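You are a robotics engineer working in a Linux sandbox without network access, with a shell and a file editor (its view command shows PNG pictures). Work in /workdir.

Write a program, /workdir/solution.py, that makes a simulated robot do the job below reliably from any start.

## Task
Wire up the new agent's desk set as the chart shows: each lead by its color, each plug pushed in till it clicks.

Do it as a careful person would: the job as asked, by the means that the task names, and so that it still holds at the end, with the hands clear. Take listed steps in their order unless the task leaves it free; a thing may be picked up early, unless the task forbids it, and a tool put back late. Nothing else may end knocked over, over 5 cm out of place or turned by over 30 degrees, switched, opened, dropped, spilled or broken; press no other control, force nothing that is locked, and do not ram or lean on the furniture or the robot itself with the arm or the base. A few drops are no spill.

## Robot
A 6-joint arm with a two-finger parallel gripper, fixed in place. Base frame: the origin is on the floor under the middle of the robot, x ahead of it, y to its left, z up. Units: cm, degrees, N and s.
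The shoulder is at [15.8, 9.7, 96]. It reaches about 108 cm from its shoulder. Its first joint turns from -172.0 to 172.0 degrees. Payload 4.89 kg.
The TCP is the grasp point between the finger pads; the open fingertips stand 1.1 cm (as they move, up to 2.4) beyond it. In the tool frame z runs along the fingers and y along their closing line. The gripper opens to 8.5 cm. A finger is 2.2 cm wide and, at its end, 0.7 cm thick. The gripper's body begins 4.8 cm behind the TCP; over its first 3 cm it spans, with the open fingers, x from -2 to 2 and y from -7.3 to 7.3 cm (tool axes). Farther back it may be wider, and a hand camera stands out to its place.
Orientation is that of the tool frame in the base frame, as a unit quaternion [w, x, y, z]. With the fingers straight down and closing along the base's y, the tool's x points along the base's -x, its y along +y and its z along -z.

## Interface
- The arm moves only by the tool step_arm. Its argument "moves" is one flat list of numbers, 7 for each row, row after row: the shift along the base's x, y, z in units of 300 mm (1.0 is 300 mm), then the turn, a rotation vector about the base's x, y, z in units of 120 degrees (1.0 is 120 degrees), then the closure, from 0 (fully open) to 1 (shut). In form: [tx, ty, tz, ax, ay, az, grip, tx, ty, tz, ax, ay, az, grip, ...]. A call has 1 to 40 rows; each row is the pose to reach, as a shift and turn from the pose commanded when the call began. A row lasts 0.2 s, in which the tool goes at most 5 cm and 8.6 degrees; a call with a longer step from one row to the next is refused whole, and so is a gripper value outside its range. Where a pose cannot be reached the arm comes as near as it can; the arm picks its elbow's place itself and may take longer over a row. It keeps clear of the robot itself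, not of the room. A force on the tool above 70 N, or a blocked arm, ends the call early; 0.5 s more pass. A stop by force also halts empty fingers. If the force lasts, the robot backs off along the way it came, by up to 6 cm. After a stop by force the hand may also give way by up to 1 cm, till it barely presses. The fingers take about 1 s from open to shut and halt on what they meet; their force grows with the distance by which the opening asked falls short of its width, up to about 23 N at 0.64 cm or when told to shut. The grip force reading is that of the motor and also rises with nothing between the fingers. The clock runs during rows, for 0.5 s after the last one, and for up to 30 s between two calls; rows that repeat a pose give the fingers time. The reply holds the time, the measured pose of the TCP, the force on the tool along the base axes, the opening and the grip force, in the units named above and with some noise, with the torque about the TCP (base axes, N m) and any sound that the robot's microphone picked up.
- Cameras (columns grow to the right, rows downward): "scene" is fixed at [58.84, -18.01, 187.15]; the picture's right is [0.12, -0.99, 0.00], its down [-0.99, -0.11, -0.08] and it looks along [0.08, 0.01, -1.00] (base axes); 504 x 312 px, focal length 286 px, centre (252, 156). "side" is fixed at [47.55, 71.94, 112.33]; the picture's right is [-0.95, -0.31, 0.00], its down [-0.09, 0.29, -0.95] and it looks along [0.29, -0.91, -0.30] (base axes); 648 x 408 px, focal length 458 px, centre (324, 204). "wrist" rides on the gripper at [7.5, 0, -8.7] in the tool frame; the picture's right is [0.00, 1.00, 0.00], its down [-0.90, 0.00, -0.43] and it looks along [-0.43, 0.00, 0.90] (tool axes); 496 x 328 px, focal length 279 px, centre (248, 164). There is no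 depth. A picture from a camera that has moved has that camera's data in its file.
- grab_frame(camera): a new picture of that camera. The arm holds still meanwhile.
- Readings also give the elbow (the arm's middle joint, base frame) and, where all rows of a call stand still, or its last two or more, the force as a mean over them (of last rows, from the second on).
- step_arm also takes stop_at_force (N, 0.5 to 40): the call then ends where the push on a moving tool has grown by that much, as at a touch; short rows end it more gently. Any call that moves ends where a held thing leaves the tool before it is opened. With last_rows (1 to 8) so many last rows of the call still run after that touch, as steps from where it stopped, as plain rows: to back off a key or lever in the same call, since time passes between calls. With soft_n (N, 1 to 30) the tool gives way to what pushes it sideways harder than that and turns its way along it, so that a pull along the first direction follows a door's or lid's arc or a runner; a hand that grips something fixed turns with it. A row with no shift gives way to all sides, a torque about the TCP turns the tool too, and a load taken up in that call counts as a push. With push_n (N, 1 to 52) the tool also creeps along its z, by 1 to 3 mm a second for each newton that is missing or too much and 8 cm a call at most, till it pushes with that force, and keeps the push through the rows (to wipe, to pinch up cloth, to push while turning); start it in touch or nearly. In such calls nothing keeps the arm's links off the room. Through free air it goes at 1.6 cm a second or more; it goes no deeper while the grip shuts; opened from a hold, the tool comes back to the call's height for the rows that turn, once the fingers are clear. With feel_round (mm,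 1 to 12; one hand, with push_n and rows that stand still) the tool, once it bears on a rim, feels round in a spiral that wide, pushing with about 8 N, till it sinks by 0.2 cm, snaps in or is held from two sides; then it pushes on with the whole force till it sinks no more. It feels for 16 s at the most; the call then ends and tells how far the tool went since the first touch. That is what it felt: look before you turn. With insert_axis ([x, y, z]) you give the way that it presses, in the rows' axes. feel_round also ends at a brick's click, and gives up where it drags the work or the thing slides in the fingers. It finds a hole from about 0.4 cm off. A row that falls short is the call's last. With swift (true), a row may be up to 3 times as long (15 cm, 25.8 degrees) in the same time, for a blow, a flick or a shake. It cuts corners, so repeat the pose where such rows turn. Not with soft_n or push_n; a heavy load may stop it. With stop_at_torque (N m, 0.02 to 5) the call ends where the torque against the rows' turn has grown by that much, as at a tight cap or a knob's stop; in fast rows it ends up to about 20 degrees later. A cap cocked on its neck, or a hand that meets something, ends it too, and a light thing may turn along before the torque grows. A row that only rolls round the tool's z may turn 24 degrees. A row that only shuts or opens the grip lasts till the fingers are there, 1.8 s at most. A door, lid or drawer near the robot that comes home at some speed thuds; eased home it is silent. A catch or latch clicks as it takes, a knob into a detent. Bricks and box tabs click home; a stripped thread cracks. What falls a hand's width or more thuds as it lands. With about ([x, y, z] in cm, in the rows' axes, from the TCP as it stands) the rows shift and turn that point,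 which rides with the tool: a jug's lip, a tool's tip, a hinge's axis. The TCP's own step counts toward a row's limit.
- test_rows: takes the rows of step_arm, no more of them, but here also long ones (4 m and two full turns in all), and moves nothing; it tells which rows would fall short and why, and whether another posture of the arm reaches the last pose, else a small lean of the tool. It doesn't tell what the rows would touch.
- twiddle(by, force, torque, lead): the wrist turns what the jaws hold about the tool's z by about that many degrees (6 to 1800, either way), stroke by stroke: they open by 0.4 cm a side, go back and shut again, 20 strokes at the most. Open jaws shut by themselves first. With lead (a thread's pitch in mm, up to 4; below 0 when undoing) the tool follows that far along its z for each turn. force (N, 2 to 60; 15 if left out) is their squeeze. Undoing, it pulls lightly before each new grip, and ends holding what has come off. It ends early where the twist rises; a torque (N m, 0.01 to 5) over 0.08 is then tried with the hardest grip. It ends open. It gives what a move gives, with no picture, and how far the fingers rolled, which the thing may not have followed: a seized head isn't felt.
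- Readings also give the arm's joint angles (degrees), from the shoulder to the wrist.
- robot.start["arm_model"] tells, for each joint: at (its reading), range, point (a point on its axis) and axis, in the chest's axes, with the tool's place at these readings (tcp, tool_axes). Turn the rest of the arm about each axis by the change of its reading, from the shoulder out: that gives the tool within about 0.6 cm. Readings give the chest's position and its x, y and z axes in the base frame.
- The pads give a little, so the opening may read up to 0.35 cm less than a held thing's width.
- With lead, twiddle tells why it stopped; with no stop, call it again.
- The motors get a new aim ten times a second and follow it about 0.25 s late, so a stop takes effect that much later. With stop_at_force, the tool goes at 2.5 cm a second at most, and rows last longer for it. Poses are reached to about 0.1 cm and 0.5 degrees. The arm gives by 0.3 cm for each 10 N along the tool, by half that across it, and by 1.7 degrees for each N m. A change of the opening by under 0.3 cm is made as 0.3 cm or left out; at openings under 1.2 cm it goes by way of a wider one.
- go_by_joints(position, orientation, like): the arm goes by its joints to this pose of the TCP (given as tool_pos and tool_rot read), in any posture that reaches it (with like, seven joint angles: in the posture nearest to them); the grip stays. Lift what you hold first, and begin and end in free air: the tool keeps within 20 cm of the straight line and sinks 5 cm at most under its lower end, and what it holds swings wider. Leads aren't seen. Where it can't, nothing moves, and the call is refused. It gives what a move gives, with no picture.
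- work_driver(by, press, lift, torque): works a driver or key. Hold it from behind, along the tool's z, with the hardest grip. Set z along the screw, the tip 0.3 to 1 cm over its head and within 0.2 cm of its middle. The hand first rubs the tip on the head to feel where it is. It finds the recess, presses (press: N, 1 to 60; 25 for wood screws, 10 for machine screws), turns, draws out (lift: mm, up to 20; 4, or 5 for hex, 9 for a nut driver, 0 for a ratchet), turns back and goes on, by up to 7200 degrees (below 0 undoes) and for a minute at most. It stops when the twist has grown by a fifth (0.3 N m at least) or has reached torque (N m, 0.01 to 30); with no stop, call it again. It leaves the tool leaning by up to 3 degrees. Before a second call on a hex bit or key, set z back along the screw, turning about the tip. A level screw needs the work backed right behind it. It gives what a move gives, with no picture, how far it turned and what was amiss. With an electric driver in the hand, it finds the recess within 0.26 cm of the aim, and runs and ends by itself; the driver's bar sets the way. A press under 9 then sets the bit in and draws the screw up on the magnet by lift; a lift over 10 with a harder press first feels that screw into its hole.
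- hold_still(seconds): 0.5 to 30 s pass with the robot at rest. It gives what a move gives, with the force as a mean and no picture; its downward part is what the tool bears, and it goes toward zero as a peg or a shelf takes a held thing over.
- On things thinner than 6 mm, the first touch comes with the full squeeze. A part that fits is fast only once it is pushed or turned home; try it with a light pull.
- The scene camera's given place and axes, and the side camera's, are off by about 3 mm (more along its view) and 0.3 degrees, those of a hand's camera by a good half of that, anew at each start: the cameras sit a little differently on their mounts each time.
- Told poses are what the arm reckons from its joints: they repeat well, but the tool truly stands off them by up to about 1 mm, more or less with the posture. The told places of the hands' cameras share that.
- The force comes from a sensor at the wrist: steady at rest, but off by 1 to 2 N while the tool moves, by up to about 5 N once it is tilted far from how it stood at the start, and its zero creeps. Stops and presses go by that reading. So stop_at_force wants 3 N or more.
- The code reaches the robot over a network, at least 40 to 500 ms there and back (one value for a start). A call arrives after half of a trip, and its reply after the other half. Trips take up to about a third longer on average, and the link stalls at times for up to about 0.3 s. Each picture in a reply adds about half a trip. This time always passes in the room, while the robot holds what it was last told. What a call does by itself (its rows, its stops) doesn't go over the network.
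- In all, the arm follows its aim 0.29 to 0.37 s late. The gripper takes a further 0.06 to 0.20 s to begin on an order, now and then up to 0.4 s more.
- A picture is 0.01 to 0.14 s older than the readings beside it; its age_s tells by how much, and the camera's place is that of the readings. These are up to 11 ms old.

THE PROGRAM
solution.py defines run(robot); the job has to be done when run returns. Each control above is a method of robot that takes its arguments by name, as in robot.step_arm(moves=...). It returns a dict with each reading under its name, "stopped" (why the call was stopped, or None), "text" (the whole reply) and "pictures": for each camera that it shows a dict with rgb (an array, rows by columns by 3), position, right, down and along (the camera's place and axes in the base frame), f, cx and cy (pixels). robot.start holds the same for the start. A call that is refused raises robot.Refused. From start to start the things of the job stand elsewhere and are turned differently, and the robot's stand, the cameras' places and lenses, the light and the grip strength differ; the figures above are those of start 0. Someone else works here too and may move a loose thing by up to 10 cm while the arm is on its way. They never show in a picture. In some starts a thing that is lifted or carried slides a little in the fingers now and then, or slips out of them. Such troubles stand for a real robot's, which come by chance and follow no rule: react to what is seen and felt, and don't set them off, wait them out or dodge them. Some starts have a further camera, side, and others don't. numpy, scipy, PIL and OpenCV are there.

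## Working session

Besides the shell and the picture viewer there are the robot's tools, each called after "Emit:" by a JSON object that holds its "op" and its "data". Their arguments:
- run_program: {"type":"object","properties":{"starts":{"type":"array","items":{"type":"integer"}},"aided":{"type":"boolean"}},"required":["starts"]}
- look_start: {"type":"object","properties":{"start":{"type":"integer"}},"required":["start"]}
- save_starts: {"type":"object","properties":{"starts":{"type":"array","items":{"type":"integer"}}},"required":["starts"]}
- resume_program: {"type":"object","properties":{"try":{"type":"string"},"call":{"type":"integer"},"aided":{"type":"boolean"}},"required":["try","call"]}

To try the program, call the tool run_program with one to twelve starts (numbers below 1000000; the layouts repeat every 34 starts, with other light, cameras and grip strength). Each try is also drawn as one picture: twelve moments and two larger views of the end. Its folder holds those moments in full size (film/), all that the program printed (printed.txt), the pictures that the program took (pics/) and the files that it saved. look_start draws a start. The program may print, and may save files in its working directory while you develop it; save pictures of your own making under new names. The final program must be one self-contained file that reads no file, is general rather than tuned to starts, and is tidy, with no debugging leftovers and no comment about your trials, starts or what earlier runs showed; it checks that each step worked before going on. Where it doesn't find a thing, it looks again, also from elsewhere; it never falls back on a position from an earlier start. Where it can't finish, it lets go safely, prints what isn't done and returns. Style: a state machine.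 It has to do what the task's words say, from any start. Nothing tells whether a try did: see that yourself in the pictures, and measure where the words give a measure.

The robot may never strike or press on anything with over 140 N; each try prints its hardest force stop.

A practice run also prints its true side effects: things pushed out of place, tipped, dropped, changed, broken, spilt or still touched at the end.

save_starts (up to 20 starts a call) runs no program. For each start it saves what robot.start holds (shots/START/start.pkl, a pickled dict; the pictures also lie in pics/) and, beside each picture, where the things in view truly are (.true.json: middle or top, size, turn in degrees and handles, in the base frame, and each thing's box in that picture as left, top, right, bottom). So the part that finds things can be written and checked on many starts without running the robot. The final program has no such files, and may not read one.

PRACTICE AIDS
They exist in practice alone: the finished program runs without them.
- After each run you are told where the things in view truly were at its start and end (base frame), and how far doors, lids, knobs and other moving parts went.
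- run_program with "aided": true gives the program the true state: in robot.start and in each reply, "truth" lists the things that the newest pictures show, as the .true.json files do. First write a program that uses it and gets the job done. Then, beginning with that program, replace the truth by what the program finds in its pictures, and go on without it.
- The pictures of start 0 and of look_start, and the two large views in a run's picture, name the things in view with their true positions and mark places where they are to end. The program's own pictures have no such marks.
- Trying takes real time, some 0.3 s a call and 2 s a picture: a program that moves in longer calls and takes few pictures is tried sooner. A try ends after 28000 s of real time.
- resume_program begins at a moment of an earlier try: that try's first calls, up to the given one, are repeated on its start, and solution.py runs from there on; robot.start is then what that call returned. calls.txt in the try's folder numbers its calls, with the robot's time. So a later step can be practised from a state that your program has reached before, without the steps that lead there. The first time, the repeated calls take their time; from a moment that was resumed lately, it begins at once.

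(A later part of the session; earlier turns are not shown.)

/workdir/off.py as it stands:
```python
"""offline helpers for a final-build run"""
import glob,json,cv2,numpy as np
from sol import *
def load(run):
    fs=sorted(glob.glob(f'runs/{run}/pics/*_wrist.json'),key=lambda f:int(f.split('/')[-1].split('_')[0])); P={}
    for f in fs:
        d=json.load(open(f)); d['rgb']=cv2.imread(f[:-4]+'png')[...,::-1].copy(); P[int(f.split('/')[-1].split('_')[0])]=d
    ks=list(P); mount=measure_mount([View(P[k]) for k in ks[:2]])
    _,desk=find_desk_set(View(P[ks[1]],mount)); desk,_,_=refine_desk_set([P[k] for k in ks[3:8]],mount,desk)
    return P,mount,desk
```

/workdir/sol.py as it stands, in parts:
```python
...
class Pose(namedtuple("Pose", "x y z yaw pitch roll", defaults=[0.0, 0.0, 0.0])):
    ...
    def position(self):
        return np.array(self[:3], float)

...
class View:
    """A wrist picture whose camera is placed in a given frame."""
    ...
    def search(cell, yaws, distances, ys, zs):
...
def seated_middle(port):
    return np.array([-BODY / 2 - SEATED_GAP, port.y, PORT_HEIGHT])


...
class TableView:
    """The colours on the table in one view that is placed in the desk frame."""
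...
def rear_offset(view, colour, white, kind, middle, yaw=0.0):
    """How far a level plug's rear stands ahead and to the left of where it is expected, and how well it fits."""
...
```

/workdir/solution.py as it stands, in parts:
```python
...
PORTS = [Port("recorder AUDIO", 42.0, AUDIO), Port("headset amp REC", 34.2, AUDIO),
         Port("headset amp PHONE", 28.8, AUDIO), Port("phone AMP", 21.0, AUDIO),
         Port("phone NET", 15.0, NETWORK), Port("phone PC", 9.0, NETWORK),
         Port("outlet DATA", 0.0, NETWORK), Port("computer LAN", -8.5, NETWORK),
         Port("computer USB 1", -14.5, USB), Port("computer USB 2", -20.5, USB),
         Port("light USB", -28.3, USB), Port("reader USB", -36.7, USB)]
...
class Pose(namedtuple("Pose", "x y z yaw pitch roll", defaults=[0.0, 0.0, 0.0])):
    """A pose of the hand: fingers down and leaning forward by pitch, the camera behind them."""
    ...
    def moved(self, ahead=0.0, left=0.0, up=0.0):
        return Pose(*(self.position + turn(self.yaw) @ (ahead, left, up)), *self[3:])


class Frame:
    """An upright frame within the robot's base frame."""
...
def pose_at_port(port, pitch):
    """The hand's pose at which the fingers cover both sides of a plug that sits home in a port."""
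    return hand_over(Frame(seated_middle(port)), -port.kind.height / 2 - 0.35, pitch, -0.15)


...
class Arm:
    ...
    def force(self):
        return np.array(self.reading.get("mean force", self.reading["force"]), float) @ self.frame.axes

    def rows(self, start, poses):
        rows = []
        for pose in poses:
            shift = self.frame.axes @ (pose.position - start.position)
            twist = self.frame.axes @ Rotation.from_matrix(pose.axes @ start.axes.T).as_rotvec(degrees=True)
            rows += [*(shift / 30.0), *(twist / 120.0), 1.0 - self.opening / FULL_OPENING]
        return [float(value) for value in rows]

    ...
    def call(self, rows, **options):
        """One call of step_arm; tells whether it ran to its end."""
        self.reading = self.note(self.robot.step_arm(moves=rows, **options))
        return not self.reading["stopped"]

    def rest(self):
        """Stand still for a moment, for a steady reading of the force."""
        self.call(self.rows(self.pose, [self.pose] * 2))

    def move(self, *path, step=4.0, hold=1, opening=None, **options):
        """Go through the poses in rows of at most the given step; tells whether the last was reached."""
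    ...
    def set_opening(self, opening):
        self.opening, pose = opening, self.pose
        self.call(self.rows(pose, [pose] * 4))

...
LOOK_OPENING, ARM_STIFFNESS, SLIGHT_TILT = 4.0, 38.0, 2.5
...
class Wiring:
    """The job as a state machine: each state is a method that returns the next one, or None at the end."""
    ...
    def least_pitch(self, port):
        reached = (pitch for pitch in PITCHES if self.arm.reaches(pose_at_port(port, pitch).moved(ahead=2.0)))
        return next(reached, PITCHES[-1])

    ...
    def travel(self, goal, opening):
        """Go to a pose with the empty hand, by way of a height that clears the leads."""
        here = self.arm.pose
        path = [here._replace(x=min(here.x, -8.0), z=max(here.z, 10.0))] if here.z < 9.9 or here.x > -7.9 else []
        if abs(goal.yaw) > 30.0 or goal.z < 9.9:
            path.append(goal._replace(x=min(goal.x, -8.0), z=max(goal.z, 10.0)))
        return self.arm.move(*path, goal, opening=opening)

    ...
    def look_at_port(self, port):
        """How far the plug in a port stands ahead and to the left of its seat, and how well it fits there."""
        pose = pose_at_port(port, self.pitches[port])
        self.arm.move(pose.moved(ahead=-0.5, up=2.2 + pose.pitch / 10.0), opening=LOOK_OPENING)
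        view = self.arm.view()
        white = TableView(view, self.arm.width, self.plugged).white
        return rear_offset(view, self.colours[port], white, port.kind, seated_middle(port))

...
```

View /workdir/v/b.png

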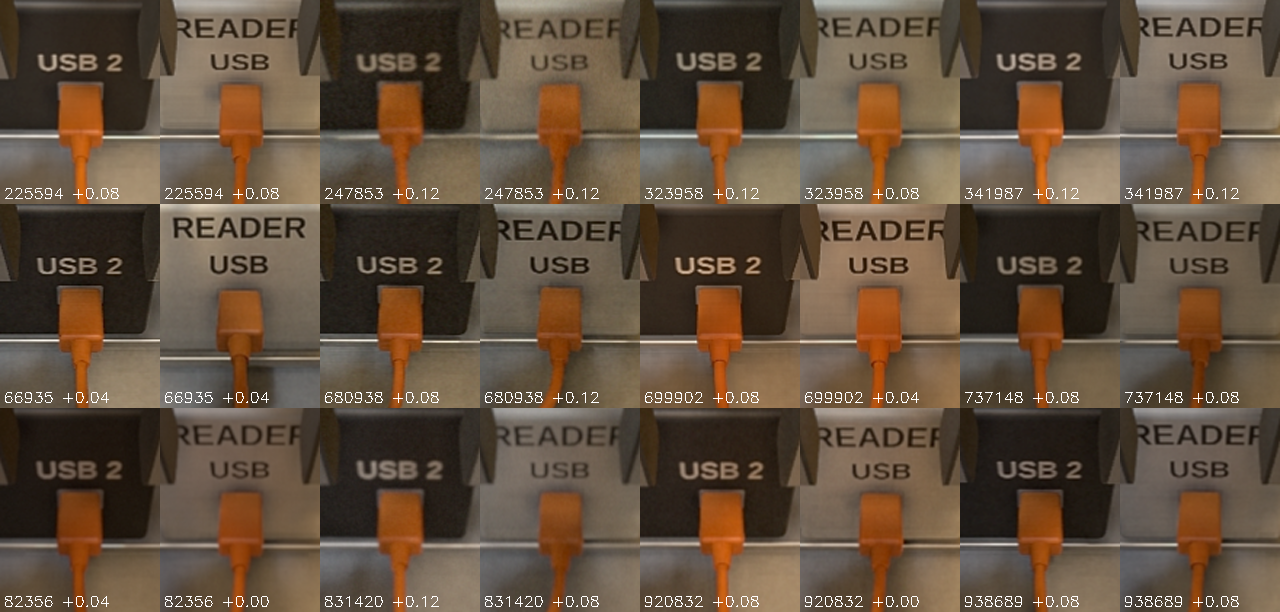

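```bash
cd /workdir && sed -n 420,720p src/e_job.py; grep -n -i -E "trial|start [0-9]|run [0-9]|earlier|debug|todo" solution.py; grep -h -v "All twelve" runs/066_*/printed.txt runs/067_*/printed.txt | sort | uniq -c; grep -c "not in the fingers" runs/06[67]_*/printed.txt | grep -v ":0"; grep -c "did not hold" runs/06[67]_*/printed.txt | grep -v ":0"; grep -c "not surely" runs/06[67]_*/printed.txt | grep -v ":0"
```

```text
        arm.move(arm.pose.moved(up=max(arm.force[2] - unloaded, 0.0) / ARM_STIFFNESS))
        self.plug = self.plug._replace(lift=0.0, tilt=0.0)
        return self.squeeze

    def give_up_grip(self):
        print(f"The grip on the {self.plug.colour} lead did not hold; trying anew.")
        self.failed_grips.append(self.grip)
        self.let_go()
        return self.survey

    def draw_out(self):
        """Draw a plug back by its cord, from under or beside whatever is in the way."""
        here = self.arm.pose
        inward = heading(here.yaw)[0]
        room = (self.plug.x - REARMOST if inward > 0.0 else -here.x - 10.0) / max(abs(inward), 0.1)
        way = max(crossings(self.plug, self.table, NEAR_PLUG), default=0.0) + 5.0
        came_free = self.arm.move(here.moved(ahead=-np.clip(room, 0.0, way), up=0.8), stop_at_force=5.0)
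        if not self.holding():
            return self.recover
        if not came_free:
            self.arm.move(here.moved(up=2.5), hold=0, stop_at_force=5.0)
        if self.caught:
            return self.unthread
        return self.lay_down if came_free else self.put_back

    def unthread(self):
        """Lift the lead till it hangs free of the other cords, and lay it out straight on the way to its port."""
        arm, side = self.arm, np.sign(self.port.y - self.plug.y)
        end = Pose(REARMOST - 1.0, self.port.y, self.grip.pose.z + CARRYING, 90.0 * side, self.grip.pose.pitch)
        tops = [end.moved(ahead=-CORD_LENGTH - 4.0, up=up) for up in (46.0, 42.0, 38.0, 34.0)]
        top = next((pose for pose in tops if arm.reaches(pose)), tops[-1])
        start = self.grip.pose._replace(x=min(self.grip.pose.x, -12.0), z=end.z + 4.0)
        self.carry_to(start)
        came_free = self.holding() and arm.move(top, stop_at_force=5.0)
        if not came_free and self.holding():  # cords that have closed on a plug may part once they were slack
            slack = arm.pose._replace(x=max(arm.pose.x, -14.0), z=start.z)
            arm.move(slack, hold=0, stop_at_force=5.0)
            came_free = arm.move(slack._replace(z=slack.z + 20.0), top, stop_at_force=5.0)
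        if came_free:
            self.snagged.discard(self.plug.colour)
            arm.move(tops[-1], end, stop_at_force=5.0)
        if not self.holding():
            return self.recover
        if self.grip.on_cord:
            return self.lay_down if came_free else self.put_back
        return self.carry

    def carry(self):
        """Take the plug before its port and see that it still sits in the fingers as it was taken."""
        self.seat = seating_pose(self.grip.pose, self.plug, self.port)
        lower = max(self.seat.pitch - PITCHES[1], 0.0) / 25.0  # a steep hand's camera sees the port over the plug
        arrived = self.carry_to(self.seat.moved(ahead=-self.plug.kind.tip - 0.8, up=-lower))
        if not self.holding():
            return self.recover
        if not arrived and np.linalg.norm(self.arm.pose.position - self.grip.pose.position) < CARRYING + 3.0:
            return self.put_back
        view, here = self.arm.view(), self.arm.pose
        self.table = TableView(view, self.arm.width, self.plugged)
        middle = here.position + here.axes @ self.seat.axes.T @ (seated_middle(self.port) - self.seat.position)
        self.slide, left, _ = rear_offset(view, self.plug.colour, self.table.white, self.port.kind, middle, here.yaw)
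        if not arrived or abs(self.slide) > 0.7:
            return self.lay_down
        self.seat = self.seat.moved(left=port_aside(view, self.port) - float(np.clip(left, -0.1, 0.1)))
        self.offsets, self.regrips[self.port] = list(PORT_OFFSETS), 0
        return self.find_hole

    def find_hole(self):
        """Enter the port gently; where the tip meets the rim, draw back and try a little aside."""
        arm = self.arm
        touch, unhindered = self.seat.moved(ahead=SEATED_GAP - self.port.kind.tip), arm.force[0]
        depths = {}
        while self.offsets:
            offset = self.offsets.pop(0)
            start = touch.moved(-0.5 - max(self.slide, 0.0), *offset)
            for _ in range(3):
                if np.any(np.abs(arm.pose.position - start.position) > (0.15, 0.05, 0.06)):
                    arm.move(start, stop_at_force=8.0)
            if unhindered - arm.force[0] > 9.0:  # blocked short of the port: the plug doesn't sit as it was taken
                arm.move(arm.pose.moved(ahead=-1.0), step=0.3, hold=0)
                break
            self.free_force, self.sounds_before = arm.force[0], len(arm.sounds)
            went_in = arm.move(arm.pose._replace(x=touch.x + 0.7), step=0.13, hold=2, stop_at_force=13.0)
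            if not self.holding():
                return self.recover
            depths[offset] = depth = arm.pose.x - touch.x
            if went_in or self.clicked() or depth > min(0.2, min(depths.values()) + DEEPER):
                return self.press_home
            deepest = max(depths, key=depths.get)
            if depths[deepest] > depth + DEEPER:  # this was the rim, so that was the hole
                self.offsets.insert(0, deepest)
            arm.move(arm.pose._replace(x=start.x), hold=0)
        return self.lay_down

    def press_home(self):
        """Push harder by steps till the plug clicks."""
        arm, was_home = self.arm, self.port in self.plugged
        for force in (17.0, 22.0) + (28.0, 33.0)[:0 if was_home else self.regrips[self.port]]:
            if self.clicked():
                break
            more = float(np.clip(force - self.push(), 2.0, force))
            way = max(self.seat.x - arm.pose.x, 0.0) + more / ARM_STIFFNESS
            arm.move(arm.pose.moved(ahead=way), step=0.13, hold=2, stop_at_force=more + 2.0)
        if self.clicked() and self.push() < 8.0:  # in giving way, the hand may have drawn the plug back a little
            arm.move(arm.pose.moved(ahead=(24.0 - self.push()) / ARM_STIFFNESS), step=0.13, hold=2)
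        excess = self.push() - 4.0
        if excess > 1.0:
            arm.move(arm.pose.moved(ahead=-excess / ARM_STIFFNESS), hold=0)
        if self.clicked() or was_home:
            return self.release
        self.slide = arm.pose.x - self.seat.x
        went_deep = self.slide > 0.55 - self.port.kind.tip
        if went_deep and self.regrips[self.port] < MOST_REGRIPS and self.in_hole():
            return self.regrip
        arm.move(arm.pose._replace(x=self.seat.x - self.port.kind.tip - 0.5), step=0.15, stop_at_force=25.0)
        if not self.holding():
            return self.recover
        return self.lay_down if went_deep or self.regrips[self.port] else self.find_hole

    def regrip(self):
        """Take a plug anew where it stands in its port, squarely and by the whole of its sides."""
        print(f"The plug in the {self.port.name} port is not surely home; pressing it again.")
        arm, opening = self.arm, self.port.kind.width + 2.0
        self.regrips[self.port] += 1
        self.seat = pose_at_port(self.port, self.pitches[self.port])
        pose = self.seat.moved(ahead=float(np.clip(self.slide, -0.9, 0.0)))
        arm.set_opening(opening)
        arm.move(pose, step=0.5, stop_at_force=5.0)
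        self.free_force = arm.force[0]
        arm.set_opening(0.0)
        self.plug = plug_in(self.port, self.colours[self.port])
        self.grip = Grip(hand_over(self.plug.frame, LOW_GRIP, pose.pitch, -0.15), opening, False, 0.0,
                         body_widths(self.port.kind, self.port.kind is AUDIO))
        if self.holding():
            return self.press_home
        self.plugged.pop(self.port, None)
        return self.recover

    def release(self):
        self.plugged[self.port] = len(self.arm.sounds)
        if len(self.plugged) > self.most_plugged:  # with headway, the stubborn leads get another chance
            self.most_plugged, self.tries = len(self.plugged), dict.fromkeys(HUES, 0)
        self.arm.set_opening(self.port.kind.width + 1.1)
        self.arm.move(self.arm.pose.moved(ahead=-0.4, up=2.0), self.arm.pose.moved(ahead=-3.0, up=5.0), hold=0)
        self.loose = [seen for seen in self.loose if seen.plug in self.others(self.plug)]
        return self.survey

    def lay_down(self):
        """Lay the held plug on a clear spot, turned toward the devices as far as the wrist allows, to take it anew."""
        behind, twist = np.linalg.norm(self.grip.pose[:2] - self.plug.place), self.grip.pose.yaw - self.plug.yaw
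        anchors = [port for port in self.ports_of(self.plug.colour) if port in self.plugged]

        def bother(spot):
            clear = hand_is_clear(carried_along(self.grip.pose, self.plug.frame, spot), 3.0, self.plugged)
            return 50.0 * (not clear) + sum(lack_of_cord(spot, behind, port) for port in anchors)

        spot = clear_spot(self.arm.pose, np.clip(twist, -MOST_YAW, MOST_YAW) - twist, self.plug.colour, self.table,
                          self.port, self.others(self.plug), self.plugged, self.hanging_loops(), bother)
        pose = carried_along(self.grip.pose, self.plug.frame, spot)
        if self.carry_to(pose.moved(up=3.0)):
            self.lower(pose.moved(up=0.05))
        elif self.holding():
            self.lower(self.arm.pose._replace(z=pose.z + 0.05))
        self.failed_grips = [old for old in self.failed_grips
                             if old.on_cord or np.linalg.norm(old.pose[:2] - spot.origin[:2]) > 4.0]
        self.let_go()
        return self.survey

    def put_back(self):
        """Another cord holds the lead: give way, lay it where it was taken, and take it another way."""
        print(f"The {self.plug.colour} lead is caught; putting it back.")
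        taken = self.grip.pose.moved(up=0.15)
        self.arm.move(taken._replace(z=max(self.arm.pose.z, taken.z)), taken, step=0.5, stop_at_force=8.0)
        self.failed_grips.append(self.grip)
        self.snagged.add(self.plug.colour)
        self.let_go()
        return self.survey

    def recover(self):
        """The plug isn't in the fingers: open them and look for it."""
        print(f"The {self.plug.colour} lead is not in the fingers; looking for it.")
        self.let_go()
        return self.survey

    def start_over(self):
        """A call was refused: let go of what is held and look round anew, unless that has happened too often."""
        if self.grip:
            self.let_go()
        if self.refusals > MOST_REFUSALS or not self.pitches:
            return self.park if self.colours else self.report
        return self.survey

    # ------------------------------------------------------------ states: the end

    def check_ports(self):
        """Look at each plug from near, and press home again any that a cord may have tugged."""
        arm = self.arm
        while unchecked := [port for port in self.plugged if port not in self.checked]:
            self.port = port = min(unchecked, key=lambda port: abs(port.y - arm.pose.y))
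            self.slide, left, fit = self.look_at_port(port)
            askew = abs(left) > 0.1 + 0.05 * self.regrips[port]
            doubtful = self.popped_near(port) or askew or self.slide < -0.15 or fit < 0.8
            if doubtful and self.regrips[port] <= MOST_REGRIPS:
                self.sounds_before = len(arm.sounds)
                return self.regrip
            self.checked.add(port)
        return self.park

    def park(self):
        self.travel(PARKED, FULL_OPENING)
        return self.report

    def report(self):
        for port in PORTS:
            if port not in self.plugged:
                print(f"Not done: the {port.name} port has no plug in it.")
        if len(self.plugged) == len(PORTS):
            print("All twelve plugs have clicked home.")
        return None


def run(robot):
    Wiring(robot).run()
      1 The blue lead is not in the fingers; looking for it.
      1 The grip on the purple lead did not hold; trying anew.
      2 The grip on the red lead did not hold; trying anew.
      3 The plug in the headset amp PHONE port is not surely home; pressing it again.
      1 The plug in the headset amp REC port is not surely home; pressing it again.
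      1 The plug in the outlet DATA port is not surely home; pressing it again.
      3 The plug in the phone NET port is not surely home; pressing it again.
      1 The plug in the phone PC port is not surely home; pressing it again.
      1 The yellow lead is not in the fingers; looking for it.
runs/066_start142594/printed.txt:1
runs/066_start976774/printed.txt:1
runs/066_start37215/printed.txt:1
runs/066_start667455/printed.txt:2
runs/066_start37215/printed.txt:2
runs/066_start667455/printed.txt:1
runs/066_start750620/printed.txt:1
runs/066_start976774/printed.txt:3
runs/067_start323958/printed.txt:1
runs/067_start831420/printed.txt:1
```

```bash
cd /workdir && python - <<'E'
import os,re,random
used={int(m.group(1)) for d in os.listdir('runs') if (m:=re.search(r'start(\d+)',d))}
if os.path.isdir('shots'): used|={int(d) for d in os.listdir('shots') if d.isdigit()}
cur=[int(re.search(r'start(\d+)',d).group(1)) for d in os.listdir('runs') if d[:3] in('066','067')]
have={s%34 for s in cur}
miss=[l for l in range(34) if l not in have]
print(sorted(have),miss)
random.seed(68)
out=[]
for l in (miss+[26,454805%34,26,454805%34])[:24]:
    while True:
        s=random.randrange(1000,29000)*34+l
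        if s not in used and s not in out: break
    out.append(s)
print(out)
E
head -5 runs/066_start142594/calls.txt; grep -il thud runs/06[67]_*/calls.txt; grep -n -i -E "left the|slip|thud|fell" runs/066_start142594/calls.txt runs/066_start976774/calls.txt | head
```

```text
[1, 2, 4, 6, 8, 10, 11, 12, 13, 14, 15, 17, 18, 19, 20, 21, 22, 23, 27, 28, 29, 30, 31, 32] [0, 3, 5, 7, 9, 16, 24, 25, 26, 33]
[860302, 553557, 802269, 866667, 953403, 591922, 157648, 709945, 679958, 305149, 515160, 556771, 329792, 836183]
1 2.7 s step_arm
2 3.1 s grab_frame
3 9.7 s step_arm
4 10.1 s grab_frame
5 10.8 s test_rows
```

View /workdir/runs/066_start976774/film.png

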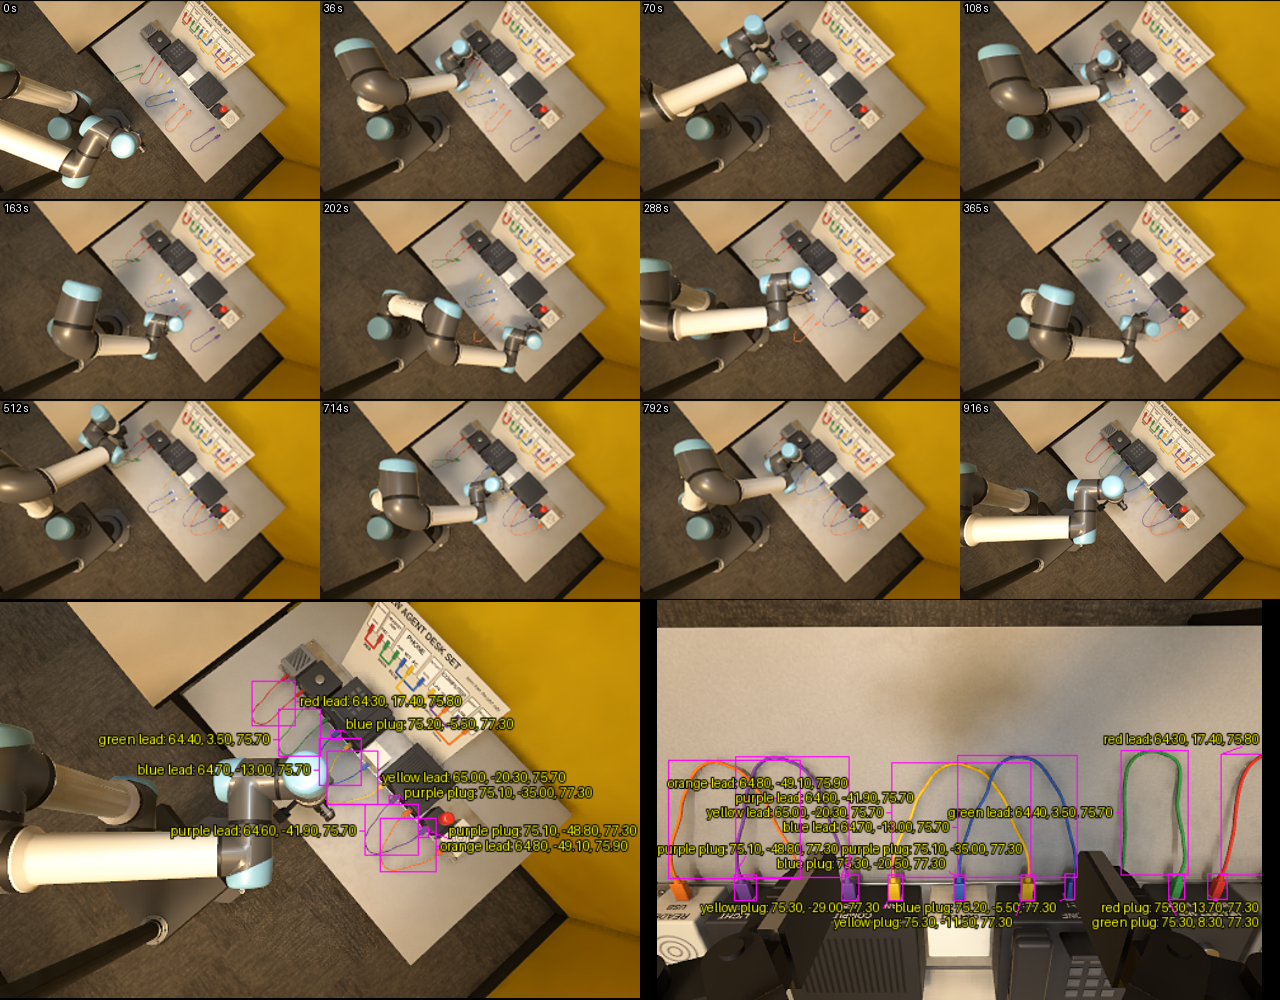

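```bash
cd /workdir && cat rf.py; echo ------; cat quick.py; echo ------; cat dbg.py; echo -----; sed -n 1,200p src/d_arm.py; tail -2 runs/066_start976774/calls.txt runs/066_start37215/calls.txt; ls runs/066_start976774/pics | tail -2; ls runs/066_start37215/pics | tail -2
```

```text
"""rf.py RUN pic# plugged-indices : dev build that resumes a final-build run at that picture"""
import sys,os
from off import *
P,m,desk=load(sys.argv[1]); n=list(P).index(int(sys.argv[2]))
os.system('./mk.sh dev'); s=open('solution.py').read()
open('solution.py','w').write(s.replace('_RESUME=None','_RESUME='+repr(dict(frame=(desk.origin.tolist(),float(desk.yaw)),mount=m.tolist(),plugged=[PORTS[int(i)].name for i in sys.argv[3:]]))))
os.system(f"grep grab_frame runs/{sys.argv[1]}/calls.txt | sed -n {n}p | cut -c1-100")
------

def check_ports(self): return self.report
Wiring.check_ports=check_ports
_sv=Wiring.survey
def survey(self):
    if PORTS[9] in self.plugged or self.tries['orange']>=4: return self.report
    self.tries['blue']=self.tries['yellow']=99
    return _sv(self)
Wiring.survey=survey
------


# ================= development hooks
import pickle as _pk, time as _tm, traceback as _tb
_LOG=[]; _N=[0]; _RESUME=None
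def _f(p): return '('+' '.join('%.2f'%v for v in p)+')'
def _p(p): return '%s(%.1f %.1f %.0f f%.2f)'%(p.colour[:3],p.x,p.y,p.yaw,p.fit)
_call=Arm.call
def _c(self,rows,**o):
    r=_call(self,rows,**o)
    if self.reading['stopped'] or self.reading.get('heard') or _N[0] in('roll_flat','unthread','find_hole','press_home','regrip'):
        print('      call',_f(self.pose[:3]),'F',_f(self.force),'w',self.width,o.get('stop_at_force'),(self.reading['stopped'] or '')[:70],self.reading.get('heard') or '')
    return r
Arm.call=_c
_so=Arm.set_opening
def _s(self,o):
    z=self.pose.z-fingertip_drop(self.pose.pitch); _so(self,o)
    if o==0 or _N[0] in ('squeeze','roll_flat'): print('      fingers %.1f at z %.2f -> z %.2f w %.2f F %s'%(o,z,self.pose.z-fingertip_drop(self.pose.pitch),self.width,_f(self.force)))
Arm.set_opening=_s
_pic=Arm.picture
def _pi(self):
    p=_pic(self); _LOG.append(dict(tag=_N[0],pic=p,mount=self.mount,frame=(self.frame.origin,self.frame.yaw),width=self.width,pose=tuple(self.pose),t=self.reading['time_s'],plugged=[q.name for q in _J[0].plugged],plug=_J[0].plug and tuple(_J[0].plug[2:6])+(_J[0].plug.colour,))); return p
Arm.picture=_pi
_ao=rear_offset
def rear_offset(view,colour,white,kind,middle,yaw=0.):
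    r=_ao(view,colour,white,kind,middle,yaw); print('      rear y=%.1f %.2f %.2f fit %.2f'%(middle[1],*r)); return r
_tr=triangulate
def triangulate(*s):
    r=_tr(*s); print('      TILT %.1f lift %.2f (%.2f %.2f)'%(r.tilt,r.lift,r.x,r.y),[_p(p) for p,_ in s],_TRUTH[0]); return r
_TRUTH=[None]
_nt=Arm.note
def _n(self,reply):
    if 'truth' in reply and _J[0].plug and reply.get('pictures'):
        t=[(np.round(self.frame.from_base(t['centre']),2).tolist(),t['tilt']-90) for t in reply['truth'] if t['name'].endswith('plug')]
        _TRUTH[0]=min(t,key=lambda t:np.hypot(*(t[0][:2]-_J[0].plug.place)),default=None)
    return _nt(self,reply)
Arm.note=_n
_J=[None]
def _run(self):
    _J[0]=self; state=self.locate_set; seq=[]
    if _RESUME:
        self.arm.frame=Frame(*_RESUME['frame']); self.arm.mount=np.array(_RESUME['mount']); self.plugged={p:0 for p in PORTS if p.name in _RESUME['plugged']}
        self.colours=dict(zip(PORTS,'red red green green blue yellow blue yellow purple orange purple orange'.split())); self.pitches={p:self.least_pitch(p) for p in PORTS}; state=self.survey
    try:
        while state:
            n=state.__name__; _N[0]=n; t=_tm.process_time(); state=state(); a=self.arm
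            x=''
            if n=='sight_ports': x=_f(a.frame.origin)+' %.2f mount '%a.frame.yaw+_f(a.mount)+str([int(p) for p in self.pitches.values()][-4:])
            if n=='survey': x=' '.join(_p(p) for p,_ in self.loose)
            if n=='choose' and self.plug: x='%s -> %s then %s'%(_p(self.plug),self.port.name,state.__name__)
            if n=='make_room': x=' '.join(_p(p) for p,_ in self.lead)+' end '+_f(a.pose[:2])+' '+state.__name__
            if n=='measure_tilt' or n=='inspect' and state.__name__!='survey': continue
            if n=='plan_grip': n='inspect'
            if n=='inspect' and state.__name__!='grasp': x=_p(self.plug)+' NOT TAKEN'
            elif n=='inspect': x='%s -> %s grip %s cord=%s open %.1f cost %.1f'%(_p(self.plug),self.port.name,_f(self.grip.pose[:5]),self.grip.on_cord,self.grip.opening,self.grip.cost)
            if n=='squeeze': x='tipz %.2f w %.2f %s'%(self.grip.pose.z-fingertip_drop(self.grip.pose.pitch),a.width,state.__name__)
            if n=='carry': x='seat '+_f(self.seat[:5])+' w %.2f'%a.width
            print('%.0f #%d %s [%.1fs] %s'%(a.reading['time_s'],len(_LOG),n,_tm.process_time()-t,x),flush=True); seq.append(n)
    except Exception: print(_tb.format_exc())
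    finally:
        _pk.dump(_LOG,open('log.pkl','wb'))
        print(' '*2400+'\nSUMMARY t=%.0f plugged %d'%(self.arm.reading['time_s'],len(self.plugged)),{k:seq.count(k) for k in('make_room','inspect','grasp','draw_out','unthread','carry','find_hole','regrip','lay_down','put_back','recover','roll_flat') if k in seq},[s.word for s in self.arm.sounds if s.word!='snap'])
Wiring.run=_run
-----


# ---------------------------------------------------------------- the arm

Sound = namedtuple("Sound", "word y")


class Arm:
    """The robot's arm and wrist camera, worked in a given frame."""

    def __init__(self, robot):
        self.robot, self.frame, self.reading = robot, Frame(), robot.start
        self.mount, self.opening, self.sounds = np.zeros(3), FULL_OPENING, []

    @property
    def pose(self):
        w, x, y, z = self.reading["tool_rot"]
        axes = self.frame.axes.T @ Rotation.from_quat([x, y, z, w]).as_matrix()
        return Pose.of(self.frame.from_base(self.reading["tool_pos"]), axes)

    @property
    def width(self):
        return float(self.reading["grip_width"])

    @property
    def force(self):
        return np.array(self.reading.get("mean force", self.reading["force"]), float) @ self.frame.axes

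    def rows(self, start, poses):
        rows = []
        for pose in poses:
            shift = self.frame.axes @ (pose.position - start.position)
            twist = self.frame.axes @ Rotation.from_matrix(pose.axes @ start.axes.T).as_rotvec(degrees=True)
            rows += [*(shift / 30.0), *(twist / 120.0), 1.0 - self.opening / FULL_OPENING]
        return [float(value) for value in rows]

    def note(self, reply):
        """Keep what the microphone picked up, with the place along the desk at which the hand was."""
        self.sounds += [Sound(word, self.pose.y) for word in str(reply.get("heard") or "").replace(",", " ").split()]
        return reply

    def call(self, rows, **options):
        """One call of step_arm; tells whether it ran to its end."""
        self.reading = self.note(self.robot.step_arm(moves=rows, **options))
        return not self.reading["stopped"]

    def rest(self):
        """Stand still for a moment, for a steady reading of the force."""
        self.call(self.rows(self.pose, [self.pose] * 2))

    def move(self, *path, step=4.0, hold=1, opening=None, **options):
        """Go through the poses in rows of at most the given step; tells whether the last was reached."""
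        self.opening = self.opening if opening is None else opening
        poses, last = [], self.pose
        for goal in path:
            change = np.subtract(goal, last)
            count = int(max(np.linalg.norm(change[:3]) / step, np.linalg.norm(change[3:]) / 7.0)) + 1
            poses += [Pose(*(np.add(last, change * k / count))) for k in range(1, count + 1)]
            last = goal
        while poses:
            part, poses = poses[:22], poses[22:]
            if not self.call(self.rows(self.pose, part + part[-1:] * (0 if poses else hold)), **options):
                return False
        return True

    def set_opening(self, opening):
        self.opening, pose = opening, self.pose
        self.call(self.rows(pose, [pose] * 4))

    def reaches(self, pose):
        return "would fall short" not in self.robot.test_rows(moves=self.rows(self.pose, [pose]))

    def picture(self):
        return self.note(self.robot.grab_frame(camera="wrist"))["pictures"]["wrist"]

    def view(self):
        return View(self.picture(), self.mount, self.frame)
685_wrist.json
685_wrist.png
550_wrist.json
550_wrist.pngtail: option used in invalid context -- 2
```

```bash
cd /workdir && cat > pulltest.py <<'E'
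"""pulltest.py RUN port-indices : practice-only build that tugs seated plugs at the end of a finished try"""
import sys
from off import *
P,m,desk=load(sys.argv[1])
s=open('final_066.py').read()+f'''

def run(robot):
    job=Wiring(robot); arm=job.arm
    arm.frame=Frame({desk.origin.tolist()},{float(desk.yaw)}); arm.mount=np.array({m.tolist()})
    job.colours=dict(zip(PORTS,'red red green green blue yellow blue yellow purple orange purple orange'.split()))
    job.plugged={{p:0 for p in PORTS}}; job.pitches={{p:job.least_pitch(p) for p in PORTS}}
    for i in {[int(a) for a in sys.argv[2:]]}:
        port=PORTS[i]
        job.travel(Pose(-8.0,port.y,10.0,0.0,job.pitches[port]),LOOK_OPENING)
        print(port.name,'offset',np.round(job.look_at_port(port),2))
        pose=pose_at_port(port,job.pitches[port])
        arm.move(pose,step=0.5,stop_at_force=5.0); arm.set_opening(0.0); arm.rest(); f0=arm.force[0]; x0=arm.pose.x
        for k in range(1,9):
            arm.move(pose.moved(ahead=-0.1*k),step=0.1,hold=2)
            print('   back %.2f pull %.1f w %.2f'%(x0-arm.pose.x,arm.force[0]-f0,arm.width),arm.reading.get('heard') or '')
        arm.set_opening(port.kind.width+1.1); arm.move(arm.pose.moved(up=3.0))
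        print('   after',np.round(job.look_at_port(port),2))
'''
open('solution.py','w').write(s)
E
python pulltest.py 066_start976774 4 6; tail -n 1 runs/066_start976774/calls.txt; tail -n 1 runs/066_start37215/calls.txt
```

```text
634 915.8 s step_arm
500 888.9 s step_arm
```

Emit:
{"op": "resume_program", "data": {"try": "066_start976774", "call": 634}}

```text
start 976774: the program ran to its end; ended at 967 s after 48 calls; force stops 0; side effects: none; picture: runs/068_start976774/film.png
truly, at the start (base frame, cm): red lead middle [61.8, 0.0, 74.3]; red plug middle [71.5, 6.4, 74.5], turned -72.0 degrees; red plug middle [73.3, 0.7, 74.5], turned -72.0 degrees; green lead middle [49.2, 10.3, 74.3]; green plug middle [60.8, 9.2, 74.5], turned -110.0 degrees; green plug middle [58.7, 3.6, 74.6], turned -110.0 degrees; blue lead middle [54.6, -17.7, 74.5]; blue plug middle [66.0, -19.7, 74.7], turned -115.0 degrees; blue plug middle [63.5, -25.1, 74.6], turned -115.0 degrees; yellow lead middle [58.1, -12.4, 74.3]; yellow plug middle [68.0, -6.5, 74.6], turned -74.0 degrees; yellow plug middle [69.7, -12.3, 74.6], turned -74.0 degrees; purple lead middle [58.7, -57.6, 74.3]; purple plug middle [69.9, -55.9, 74.5], turned -97.0 degrees; purple plug middle [69.2, -61.9, 74.5], turned -97.0 degrees; orange lead middle [54.2, -36.2, 74.3]
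truly, at the end (base frame, cm): red lead middle [64.3, 17.4, 75.8]; red plug middle [75.3, 21.5, 77.3], turned -90.0 degrees; red plug middle [75.3, 13.7, 77.3], turned -90.0 degrees; green lead middle [64.4, 3.5, 75.7]; green plug middle [75.3, 8.3, 77.3], turned -90.0 degrees; green plug middle [75.3, 0.5, 77.3], turned -90.0 degrees; blue lead middle [63.9, -12.6, 75.7]; blue plug middle [74.5, -5.5, 77.2], turned -90.0 degrees; blue plug middle [74.6, -20.2, 77.3], turned -97.0 degrees; yellow lead middle [65.0, -20.3, 75.7]; yellow plug middle [75.3, -11.5, 77.3], turned -90.0 degrees; yellow plug middle [75.3, -29.0, 77.3], turned -90.0 degrees; purple lead middle [64.6, -41.9, 75.7]; purple plug middle [75.1, -35.0, 77.3], turned -90.0 degrees; purple plug middle [75.1, -48.8, 77.3], turned -90.0 degrees; orange lead middle [64.8, -49.1, 75.9]
phone NET offset [0.   0.04 0.96]
   back 0.00 pull 2.0 w 1.48 
   back 0.06 pull 7.8 w 1.48 
   back 0.28 pull 8.8 w 1.52 
   back 0.63 pull 3.1 w 1.52 
   back 0.63 pull -1.1 w 1.52 
   back 0.63 pull -1.0 w 1.52 
   back 0.63 pull 0.4 w 1.52 
   back 0.75 pull 4.9 w 1.52 
   after [-0.76  0.    0.96]
outlet DATA offset [0.08 0.08 0.97]
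   back -0.00 pull 4.0 w 1.48 
   back 0.02 pull 5.3 w 1.48 
   back 0.24 pull 8.8 w 1.52 
   back 0.34 pull 9.4 w 1.52 
   back 0.64 pull 4.5 w 1.52 
   back 0.67 pull 3.0 w 1.52 
   back 0.68 pull 2.7 w 1.52 
   back 0.69 pull 2.4 w 1.52 
   after [-0.64  0.48  0.95]
```

```bash
cd /workdir && python pulltest.py 066_start37215 2 3
```

```text
(no output)
```

Emit:
{"op": "resume_program", "data": {"try": "066_start37215", "call": 500}}

```text
start 37215: the program ran to its end; ended at 956 s after 48 calls; force stops 0; side effects: none; picture: runs/069_start37215/film.png
truly, at the start (base frame, cm): red lead middle [56.2, -14.7, 74.3]; red plug middle [66.9, -10.3, 74.5], turned -82.0 degrees; red plug middle [67.7, -16.2, 74.5], turned -82.0 degrees; green lead middle [41.1, 3.8, 74.2]; green plug middle [52.6, 5.3, 74.5], turned -98.0 degrees; green plug middle [51.8, -0.6, 74.5], turned -98.0 degrees; blue lead middle [44.5, -31.3, 74.3]; blue plug middle [56.0, -29.9, 74.6], turned -98.0 degrees; blue plug middle [55.1, -35.9, 74.6], turned -98.0 degrees; yellow lead middle [52.5, -25.6, 74.3]; yellow plug middle [62.6, -21.8, 74.6], turned -74.0 degrees; yellow plug middle [64.3, -27.5, 74.6], turned -74.0 degrees; purple lead middle [41.6, -53.7, 74.2]; purple plug middle [52.2, -49.7, 74.5], turned -85.0 degrees; purple plug middle [52.8, -55.6, 74.5], turned -85.0 degrees; orange lead middle [54.7, -57.6, 74.4]
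truly, at the end (base frame, cm): red lead middle [59.3, 7.6, 75.8]; red plug middle [70.3, 11.5, 77.3], turned -90.0 degrees; red plug middle [70.4, 3.7, 77.3], turned -90.0 degrees; green lead middle [58.8, -7.2, 75.5]; green plug middle [69.5, -1.7, 77.2], turned -91.0 degrees; green plug middle [69.7, -9.6, 77.2], turned -89.0 degrees; blue lead middle [59.7, -23.0, 75.8]; blue plug middle [70.3, -15.6, 77.3], turned -90.0 degrees; blue plug middle [70.3, -30.5, 77.3], turned -90.0 degrees; yellow lead middle [60.1, -29.4, 75.7]; yellow plug middle [70.3, -21.5, 77.3], turned -90.0 degrees; yellow plug middle [70.3, -39.0, 77.3], turned -90.0 degrees; purple lead middle [59.7, -51.3, 75.8]; purple plug middle [70.1, -45.0, 77.3], turned -90.0 degrees; purple plug middle [70.1, -58.8, 77.3], turned -90.0 degrees; orange lead middle [59.8, -59.1, 75.7]
headset amp PHONE offset [-0.08  0.08  0.96]
   back 0.00 pull 0.2 w 1.12 
   back 0.01 pull 3.5 w 1.12 
   back 0.11 pull 6.5 w 1.12 
   back 0.53 pull 1.1 w 1.12 
   back 0.53 pull -1.7 w 1.12 
   back 0.53 pull -2.0 w 1.12 
   back 0.54 pull 0.8 w 1.12 
   back 0.66 pull 3.6 w 1.12 
   after [-0.8   0.08  0.96]
phone AMP offset [0.08 0.08 0.95]
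   back 0.02 pull -0.7 w 1.12 
   back 0.01 pull 3.7 w 1.12 
   back 0.08 pull 7.3 w 1.12 
   back 0.37 pull 7.5 w 1.12 
   back 0.59 pull 2.1 w 1.12 
   back 0.60 pull -0.5 w 1.12 
   back 0.61 pull -1.6 w 1.12 
   back 0.67 pull 1.4 w 1.12 
   after [-0.72  0.    0.96]
```

```bash
cd /workdir && cp final_066.py solution.py && cmp solution.py final_066.py
```

```text
(no output)
```

```bash
cd /workdir && cat > pushtest.py <<'E'
"""pushtest.py RUN port-indices : practice-only build that presses seated plugs, draws them back and presses again"""
import sys
from off import *
P,m,desk=load(sys.argv[1])
s=open('final_066.py').read()+f'''

def run(robot):
    job=Wiring(robot); arm=job.arm
    arm.frame=Frame({desk.origin.tolist()},{float(desk.yaw)}); arm.mount=np.array({m.tolist()})
    job.colours=dict(zip(PORTS,'red red green green blue yellow blue yellow purple orange purple orange'.split()))
    job.plugged={{p:0 for p in PORTS}}; job.pitches={{p:job.least_pitch(p) for p in PORTS}}
    for i in {[int(a) for a in sys.argv[2:]]}:
        port=PORTS[i]
        job.travel(Pose(-8.0,port.y,10.0,0.0,job.pitches[port]),LOOK_OPENING)
        print(port.name,'offset',np.round(job.look_at_port(port),2))
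        pose=pose_at_port(port,job.pitches[port])
        arm.move(pose,step=0.5,stop_at_force=5.0); arm.set_opening(0.0); arm.rest(); f0=arm.force[0]; x0=arm.pose.x
        def nudge(d):
            arm.call(arm.rows(pose,[pose.moved(ahead=d)]*3))
            return '%.2f/%.0f%s'%(arm.pose.x-x0,f0-arm.force[0],' '+str(arm.reading.get('heard')).upper() if arm.reading.get('heard') else '')
        def push():
            out=[]
            while f0-arm.force[0]<22 and len(out)<30: out.append(nudge(0.1))
            print('  push',' '.join(out[-12:]))
        push()
        for back in (0.08,0.15,0.25,0.4):
            out=[]
            while f0-arm.force[0]>0 and len(out)<20: out.append(nudge(-0.1))
            x1=arm.pose.x
            while x1-arm.pose.x<back and len(out)<40: out.append(nudge(-0.05))
            print('  pull from %.2f'%(x1-x0),' '.join([o for o in out[:-3] if ' ' in o]+out[-3:]))
            push()
        while f0-arm.force[0]>4: nudge(-0.1)
        arm.set_opening(port.kind.width+1.1); arm.move(arm.pose.moved(up=3.0))
        print('   after',np.round(job.look_at_port(port),2))
'''
open('solution.py','w').write(s)
E
python pushtest.py 066_start37215 2
```

```text
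(no output)
```

Emit:
{"op": "resume_program", "data": {"try": "066_start37215", "call": 500}}

```text
start 37215: the program ran to its end; ended at 1116 s after 154 calls; force stops 0; side effects: none; picture: runs/070_start37215/film.png
truly, at the start (base frame, cm): red lead middle [56.2, -14.7, 74.3]; red plug middle [66.9, -10.3, 74.5], turned -82.0 degrees; red plug middle [67.7, -16.2, 74.5], turned -82.0 degrees; green lead middle [41.1, 3.8, 74.2]; green plug middle [52.6, 5.3, 74.5], turned -98.0 degrees; green plug middle [51.8, -0.6, 74.5], turned -98.0 degrees; blue lead middle [44.5, -31.3, 74.3]; blue plug middle [56.0, -29.9, 74.6], turned -98.0 degrees; blue plug middle [55.1, -35.9, 74.6], turned -98.0 degrees; yellow lead middle [52.5, -25.6, 74.3]; yellow plug middle [62.6, -21.8, 74.6], turned -74.0 degrees; yellow plug middle [64.3, -27.5, 74.6], turned -74.0 degrees; purple lead middle [41.6, -53.7, 74.2]; purple plug middle [52.2, -49.7, 74.5], turned -85.0 degrees; purple plug middle [52.8, -55.6, 74.5], turned -85.0 degrees; orange lead middle [54.7, -57.6, 74.4]
truly, at the end (base frame, cm): red lead middle [59.3, 7.6, 75.8]; red plug middle [70.3, 11.5, 77.3], turned -90.0 degrees; red plug middle [70.4, 3.7, 77.3], turned -90.0 degrees; green lead middle [59.6, -7.0, 75.7]; green plug middle [70.3, -1.7, 77.3], turned -90.0 degrees; green plug middle [70.3, -9.5, 77.3], turned -90.0 degrees; blue lead middle [59.7, -23.0, 75.8]; blue plug middle [70.3, -15.6, 77.3], turned -90.0 degrees; blue plug middle [70.3, -30.5, 77.3], turned -90.0 degrees; yellow lead middle [60.1, -29.4, 75.7]; yellow plug middle [70.3, -21.5, 77.3], turned -90.0 degrees; yellow plug middle [70.3, -39.0, 77.3], turned -90.0 degrees; purple lead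 middle [59.7, -51.3, 75.8]; purple plug middle [70.1, -45.0, 77.3], turned -90.0 degrees; purple plug middle [70.1, -58.8, 77.3], turned -90.0 degrees; orange lead middle [59.8, -59.1, 75.7]
headset amp PHONE offset [-0.12  0.08  0.96]
  push 0.01/2 0.01/6 0.11/7 0.18/8 0.18/9 0.19/12 0.19/15 0.20/18 0.20/21 0.21/24
  pull from 0.17 0.15/-6 0.15/-6 0.08/-7
  push 0.08/-3 0.08/-0 0.09/3 0.09/6 0.17/7 0.18/10 0.19/13 0.19/16 0.20/18 0.20/21 0.21/24
  pull from 0.16 0.07/-7 0.07/-7 -0.02/-7
  push -0.01/-4 -0.01/-1 -0.01/3 0.00/6 0.09/7 0.17/7 0.18/10 0.19/13 0.20/16 0.20/18 0.21/21 0.21/25
  pull from 0.17 -0.01/-7 -0.01/-7 -0.12/-7
  push -0.12/-1 -0.11/2 -0.11/6 -0.04/7 0.06/7 0.13/7 0.18/10 0.18/13 0.20/15 0.21/18 0.21/21 0.21/24
  pull from 0.17 -0.12/-7 -0.12/-7 -0.42/-2
  push -0.38/7 -0.31/9 -0.27/11 -0.26/12 0.07/9 0.15/7 0.18/8 0.19/12 0.19/15 0.20/18 0.20/21 0.24/24
   after [0.04 0.08 0.96]
```

```bash
cd /workdir && cp final_066.py solution.py
```

```text
(no output)
```

```bash
cd /workdir && cat orv.py; cat off.py | head -40; nproc; grep -n "def rear_offset" -A32 src/b_see.py
```

```text
"""orv.py RUN : for each try the last close-ups of the two orange ports"""
import sys,glob,cv2,numpy as np
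from multiprocessing import Pool
from off import *
from mont import mont
def one(d):
    P,m,desk=load(d.split('/')[-1]); V=[View(p,m,desk) for p in P.values()]; out=[]
    for port in (PORTS[9],PORTS[11]):
        v=[v for v in V if abs(v.position[1]-port.y)<1.0 and v.position[2]<20][-1]
        c=v.project(seated_middle(port)); im=cv2.getRectSubPix(v.rgb[...,::-1].copy(),(110,140),(float(c[0]),float(c[1])+10))[::-1,::-1]
        im=cv2.resize((255*(im/255)**.8).astype(np.uint8),(160,204),interpolation=cv2.INTER_CUBIC)
        r=rear_offset(v,'orange',TableView(v,4.0,()).white,port.kind,seated_middle(port))
        cv2.putText(im,'%s %+.2f'%(d.split('start')[1],r[0]),(3,198),0,.5,(255,255,255),1); out.append(im)
    return out
with Pool(4) as p: ims=sum(p.map(one,sorted(glob.glob(f'runs/{sys.argv[1]}_start*'))),[])
cv2.imwrite('v/b.png',mont(ims,8))
"""offline helpers for a final-build run"""
import glob,json,cv2,numpy as np
from sol import *
def load(run):
    fs=sorted(glob.glob(f'runs/{run}/pics/*_wrist.json'),key=lambda f:int(f.split('/')[-1].split('_')[0])); P={}
    for f in fs:
        d=json.load(open(f)); d['rgb']=cv2.imread(f[:-4]+'png')[...,::-1].copy(); P[int(f.split('/')[-1].split('_')[0])]=d
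    ks=list(P); mount=measure_mount([View(P[k]) for k in ks[:2]])
    _,desk=find_desk_set(View(P[ks[1]],mount)); desk,_,_=refine_desk_set([P[k] for k in ks[3:8]],mount,desk)
    return P,mount,desk
2
352:def rear_offset(view, colour, white, kind, middle, yaw=0.0):
353-    """How far a level plug's rear stands ahead and to the left of where it is expected, and how well it fits."""
354-    frame = Frame(middle, yaw)
355-    patch = Patch(view, frame.origin, 3.5)
356-    own, (body, relief, _) = patch.cut(shaded_share(view.rgb, white, colour)), plug_parts(kind)
357-    window = patch.fill(frame.to_base(box_corners(-BODY / 2 - RELIEF, -0.6, kind.width + 0.6, kind.height)))
358-    parts = body, relief, box_corners(-5.0, 0.0, CORD, 0.0)
359-
360-    def error(offset):
361-        return mean_over(abs(own - patch.fill(*(frame.to_base(part + (*offset, 0.0)) for part in parts))), window)
362-
363-    ahead = left = 0.0
364-    for _ in range(2):
365-        left = min(np.arange(-0.8, 0.81, 0.04), key=lambda left: error((ahead, left)))
366-        ahead = min(np.arange(-1.2, 1.21, 0.04), key=lambda ahead: error((ahead, left)))
367-    sight = frame.from_base(view.position)
368-    trust = min(sight[2] / np.hypot(*sight[:2]) / 0.55, 1.0)  # a shallow view tells little about the distance
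369-    return float(trust * ahead), float(left), 1.0 - error((ahead, left))
```

```bash
cd /workdir && cat > offs.py <<'E'
"""offs.py RUN... : the last close-up offset of every port"""
import sys,glob,numpy as np
from multiprocessing import Pool
from off import *
C='red red green green blue yellow blue yellow purple orange purple orange'.split()
def one(d):
    P,m,desk=load(d.split('/')[-1]); V=[View(p,m,desk) for p in list(P.values())[-30:]]; out=[]
    for port,c in zip(PORTS,C):
        v=[v for v in V if abs(v.position[1]-port.y)<1.0 and v.position[2]<20][-1]
        out.append(rear_offset(v,c,TableView(v,4.0,()).white,port.kind,seated_middle(port))[0])
    return d.split('/')[-1],out
with Pool(2) as p:
    for n,o in p.imap(one,sorted(sum((glob.glob(f'runs/{r}_start*') for r in sys.argv[1:]),[]))): print('%-16s'%n,' '.join('%5.2f'%v for v in o),flush=True)
E
time timeout 150 python offs.py 066 067
```

```text
066_start142594   0.04  0.08  0.08  0.04  0.16  0.04  0.16  0.12  0.08  0.12  0.12  0.08
066_start261610   0.08  0.04  0.16  0.04  0.12  0.04  0.12  0.08  0.12  0.16  0.08  0.08
066_start304993   0.08  0.04  0.04  0.04  0.12  0.00  0.12  0.08  0.12  0.08  0.08  0.08
066_start33603    0.08  0.04  0.08  0.00  0.12 -0.04  0.16  0.04  0.12  0.08  0.12  0.12
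066_start365589   0.08  0.00  0.00  0.08  0.08  0.00  0.04 -0.04  0.04  0.04  0.00  0.04
066_start37215    0.08  0.08 -0.12  0.04  0.16  0.04  0.16  0.12  0.12  0.12  0.12  0.08
066_start664832   0.08  0.04  0.12  0.08  0.12  0.04  0.08  0.08  0.08  0.16  0.08  0.12
066_start667455   0.04 -0.04  0.04  0.00  0.04  0.00  0.08  0.04  0.08  0.12  0.04  0.04
066_start750620   0.00  0.00  0.04  0.04  0.08 -0.08  0.12  0.04  0.04  0.04  0.08  0.08
066_start941455   0.04  0.00  0.04  0.04  0.12 -0.08  0.08  0.04  0.08  0.08  0.12  0.08
066_start970969   0.04  0.04  0.08  0.04  0.08  0.00  0.08  0.12  0.04  0.08  0.08  0.04
066_start976774   0.04  0.04  0.00  0.00  0.00 -0.08  0.08  0.08  0.04  0.08  0.00  0.04
067_start225594   0.08  0.04  0.08  0.04  0.08  0.08  0.04  0.08  0.08  0.08  0.08  0.08
067_start247853   0.04  0.04  0.12  0.00  0.16 -0.08  0.16  0.12  0.16  0.12  0.12  0.12
067_start323958   0.08  0.04  0.08  0.00  0.12  0.08  0.08  0.12  0.08  0.12  0.08  0.08
067_start341987   0.04  0.04  0.04  0.00  0.08  0.04  0.12  0.12  0.12  0.12  0.12  0.12
067_start66935    0.00 -0.04  0.04 -0.04  0.04 -0.04  0.04  0.00  0.04  0.04  0.04  0.04
067_start680938   0.04  0.00  0.04  0.04  0.08  0.00  0.08  0.12  0.12  0.08  0.12  0.12
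067_start699902   0.08  0.04  0.08  0.04  0.12 -0.04  0.08  0.08  0.08  0.08  0.08  0.04
067_start737148   0.08  0.00  0.08  0.08  0.12  0.04  0.12  0.04  0.08  0.08  0.08  0.08
067_start82356    0.04 -0.04  0.08  0.00  0.12 -0.12  0.16  0.04  0.04  0.04  0.04  0.00
067_start831420   0.16  0.08  0.08  0.04  0.08  0.04  0.00  0.08  0.08  0.12  0.08  0.08
067_start920832   0.04  0.08  0.12  0.08  0.16 -0.04  0.12  0.04  0.08  0.08  0.04  0.00
067_start938689   0.04 -0.04  0.08  0.04  0.08 -0.04  0.08  0.00  0.04  0.08  0.04  0.08
real	1m18.702s
user	2m32.048s
sys	0m1.055s
```

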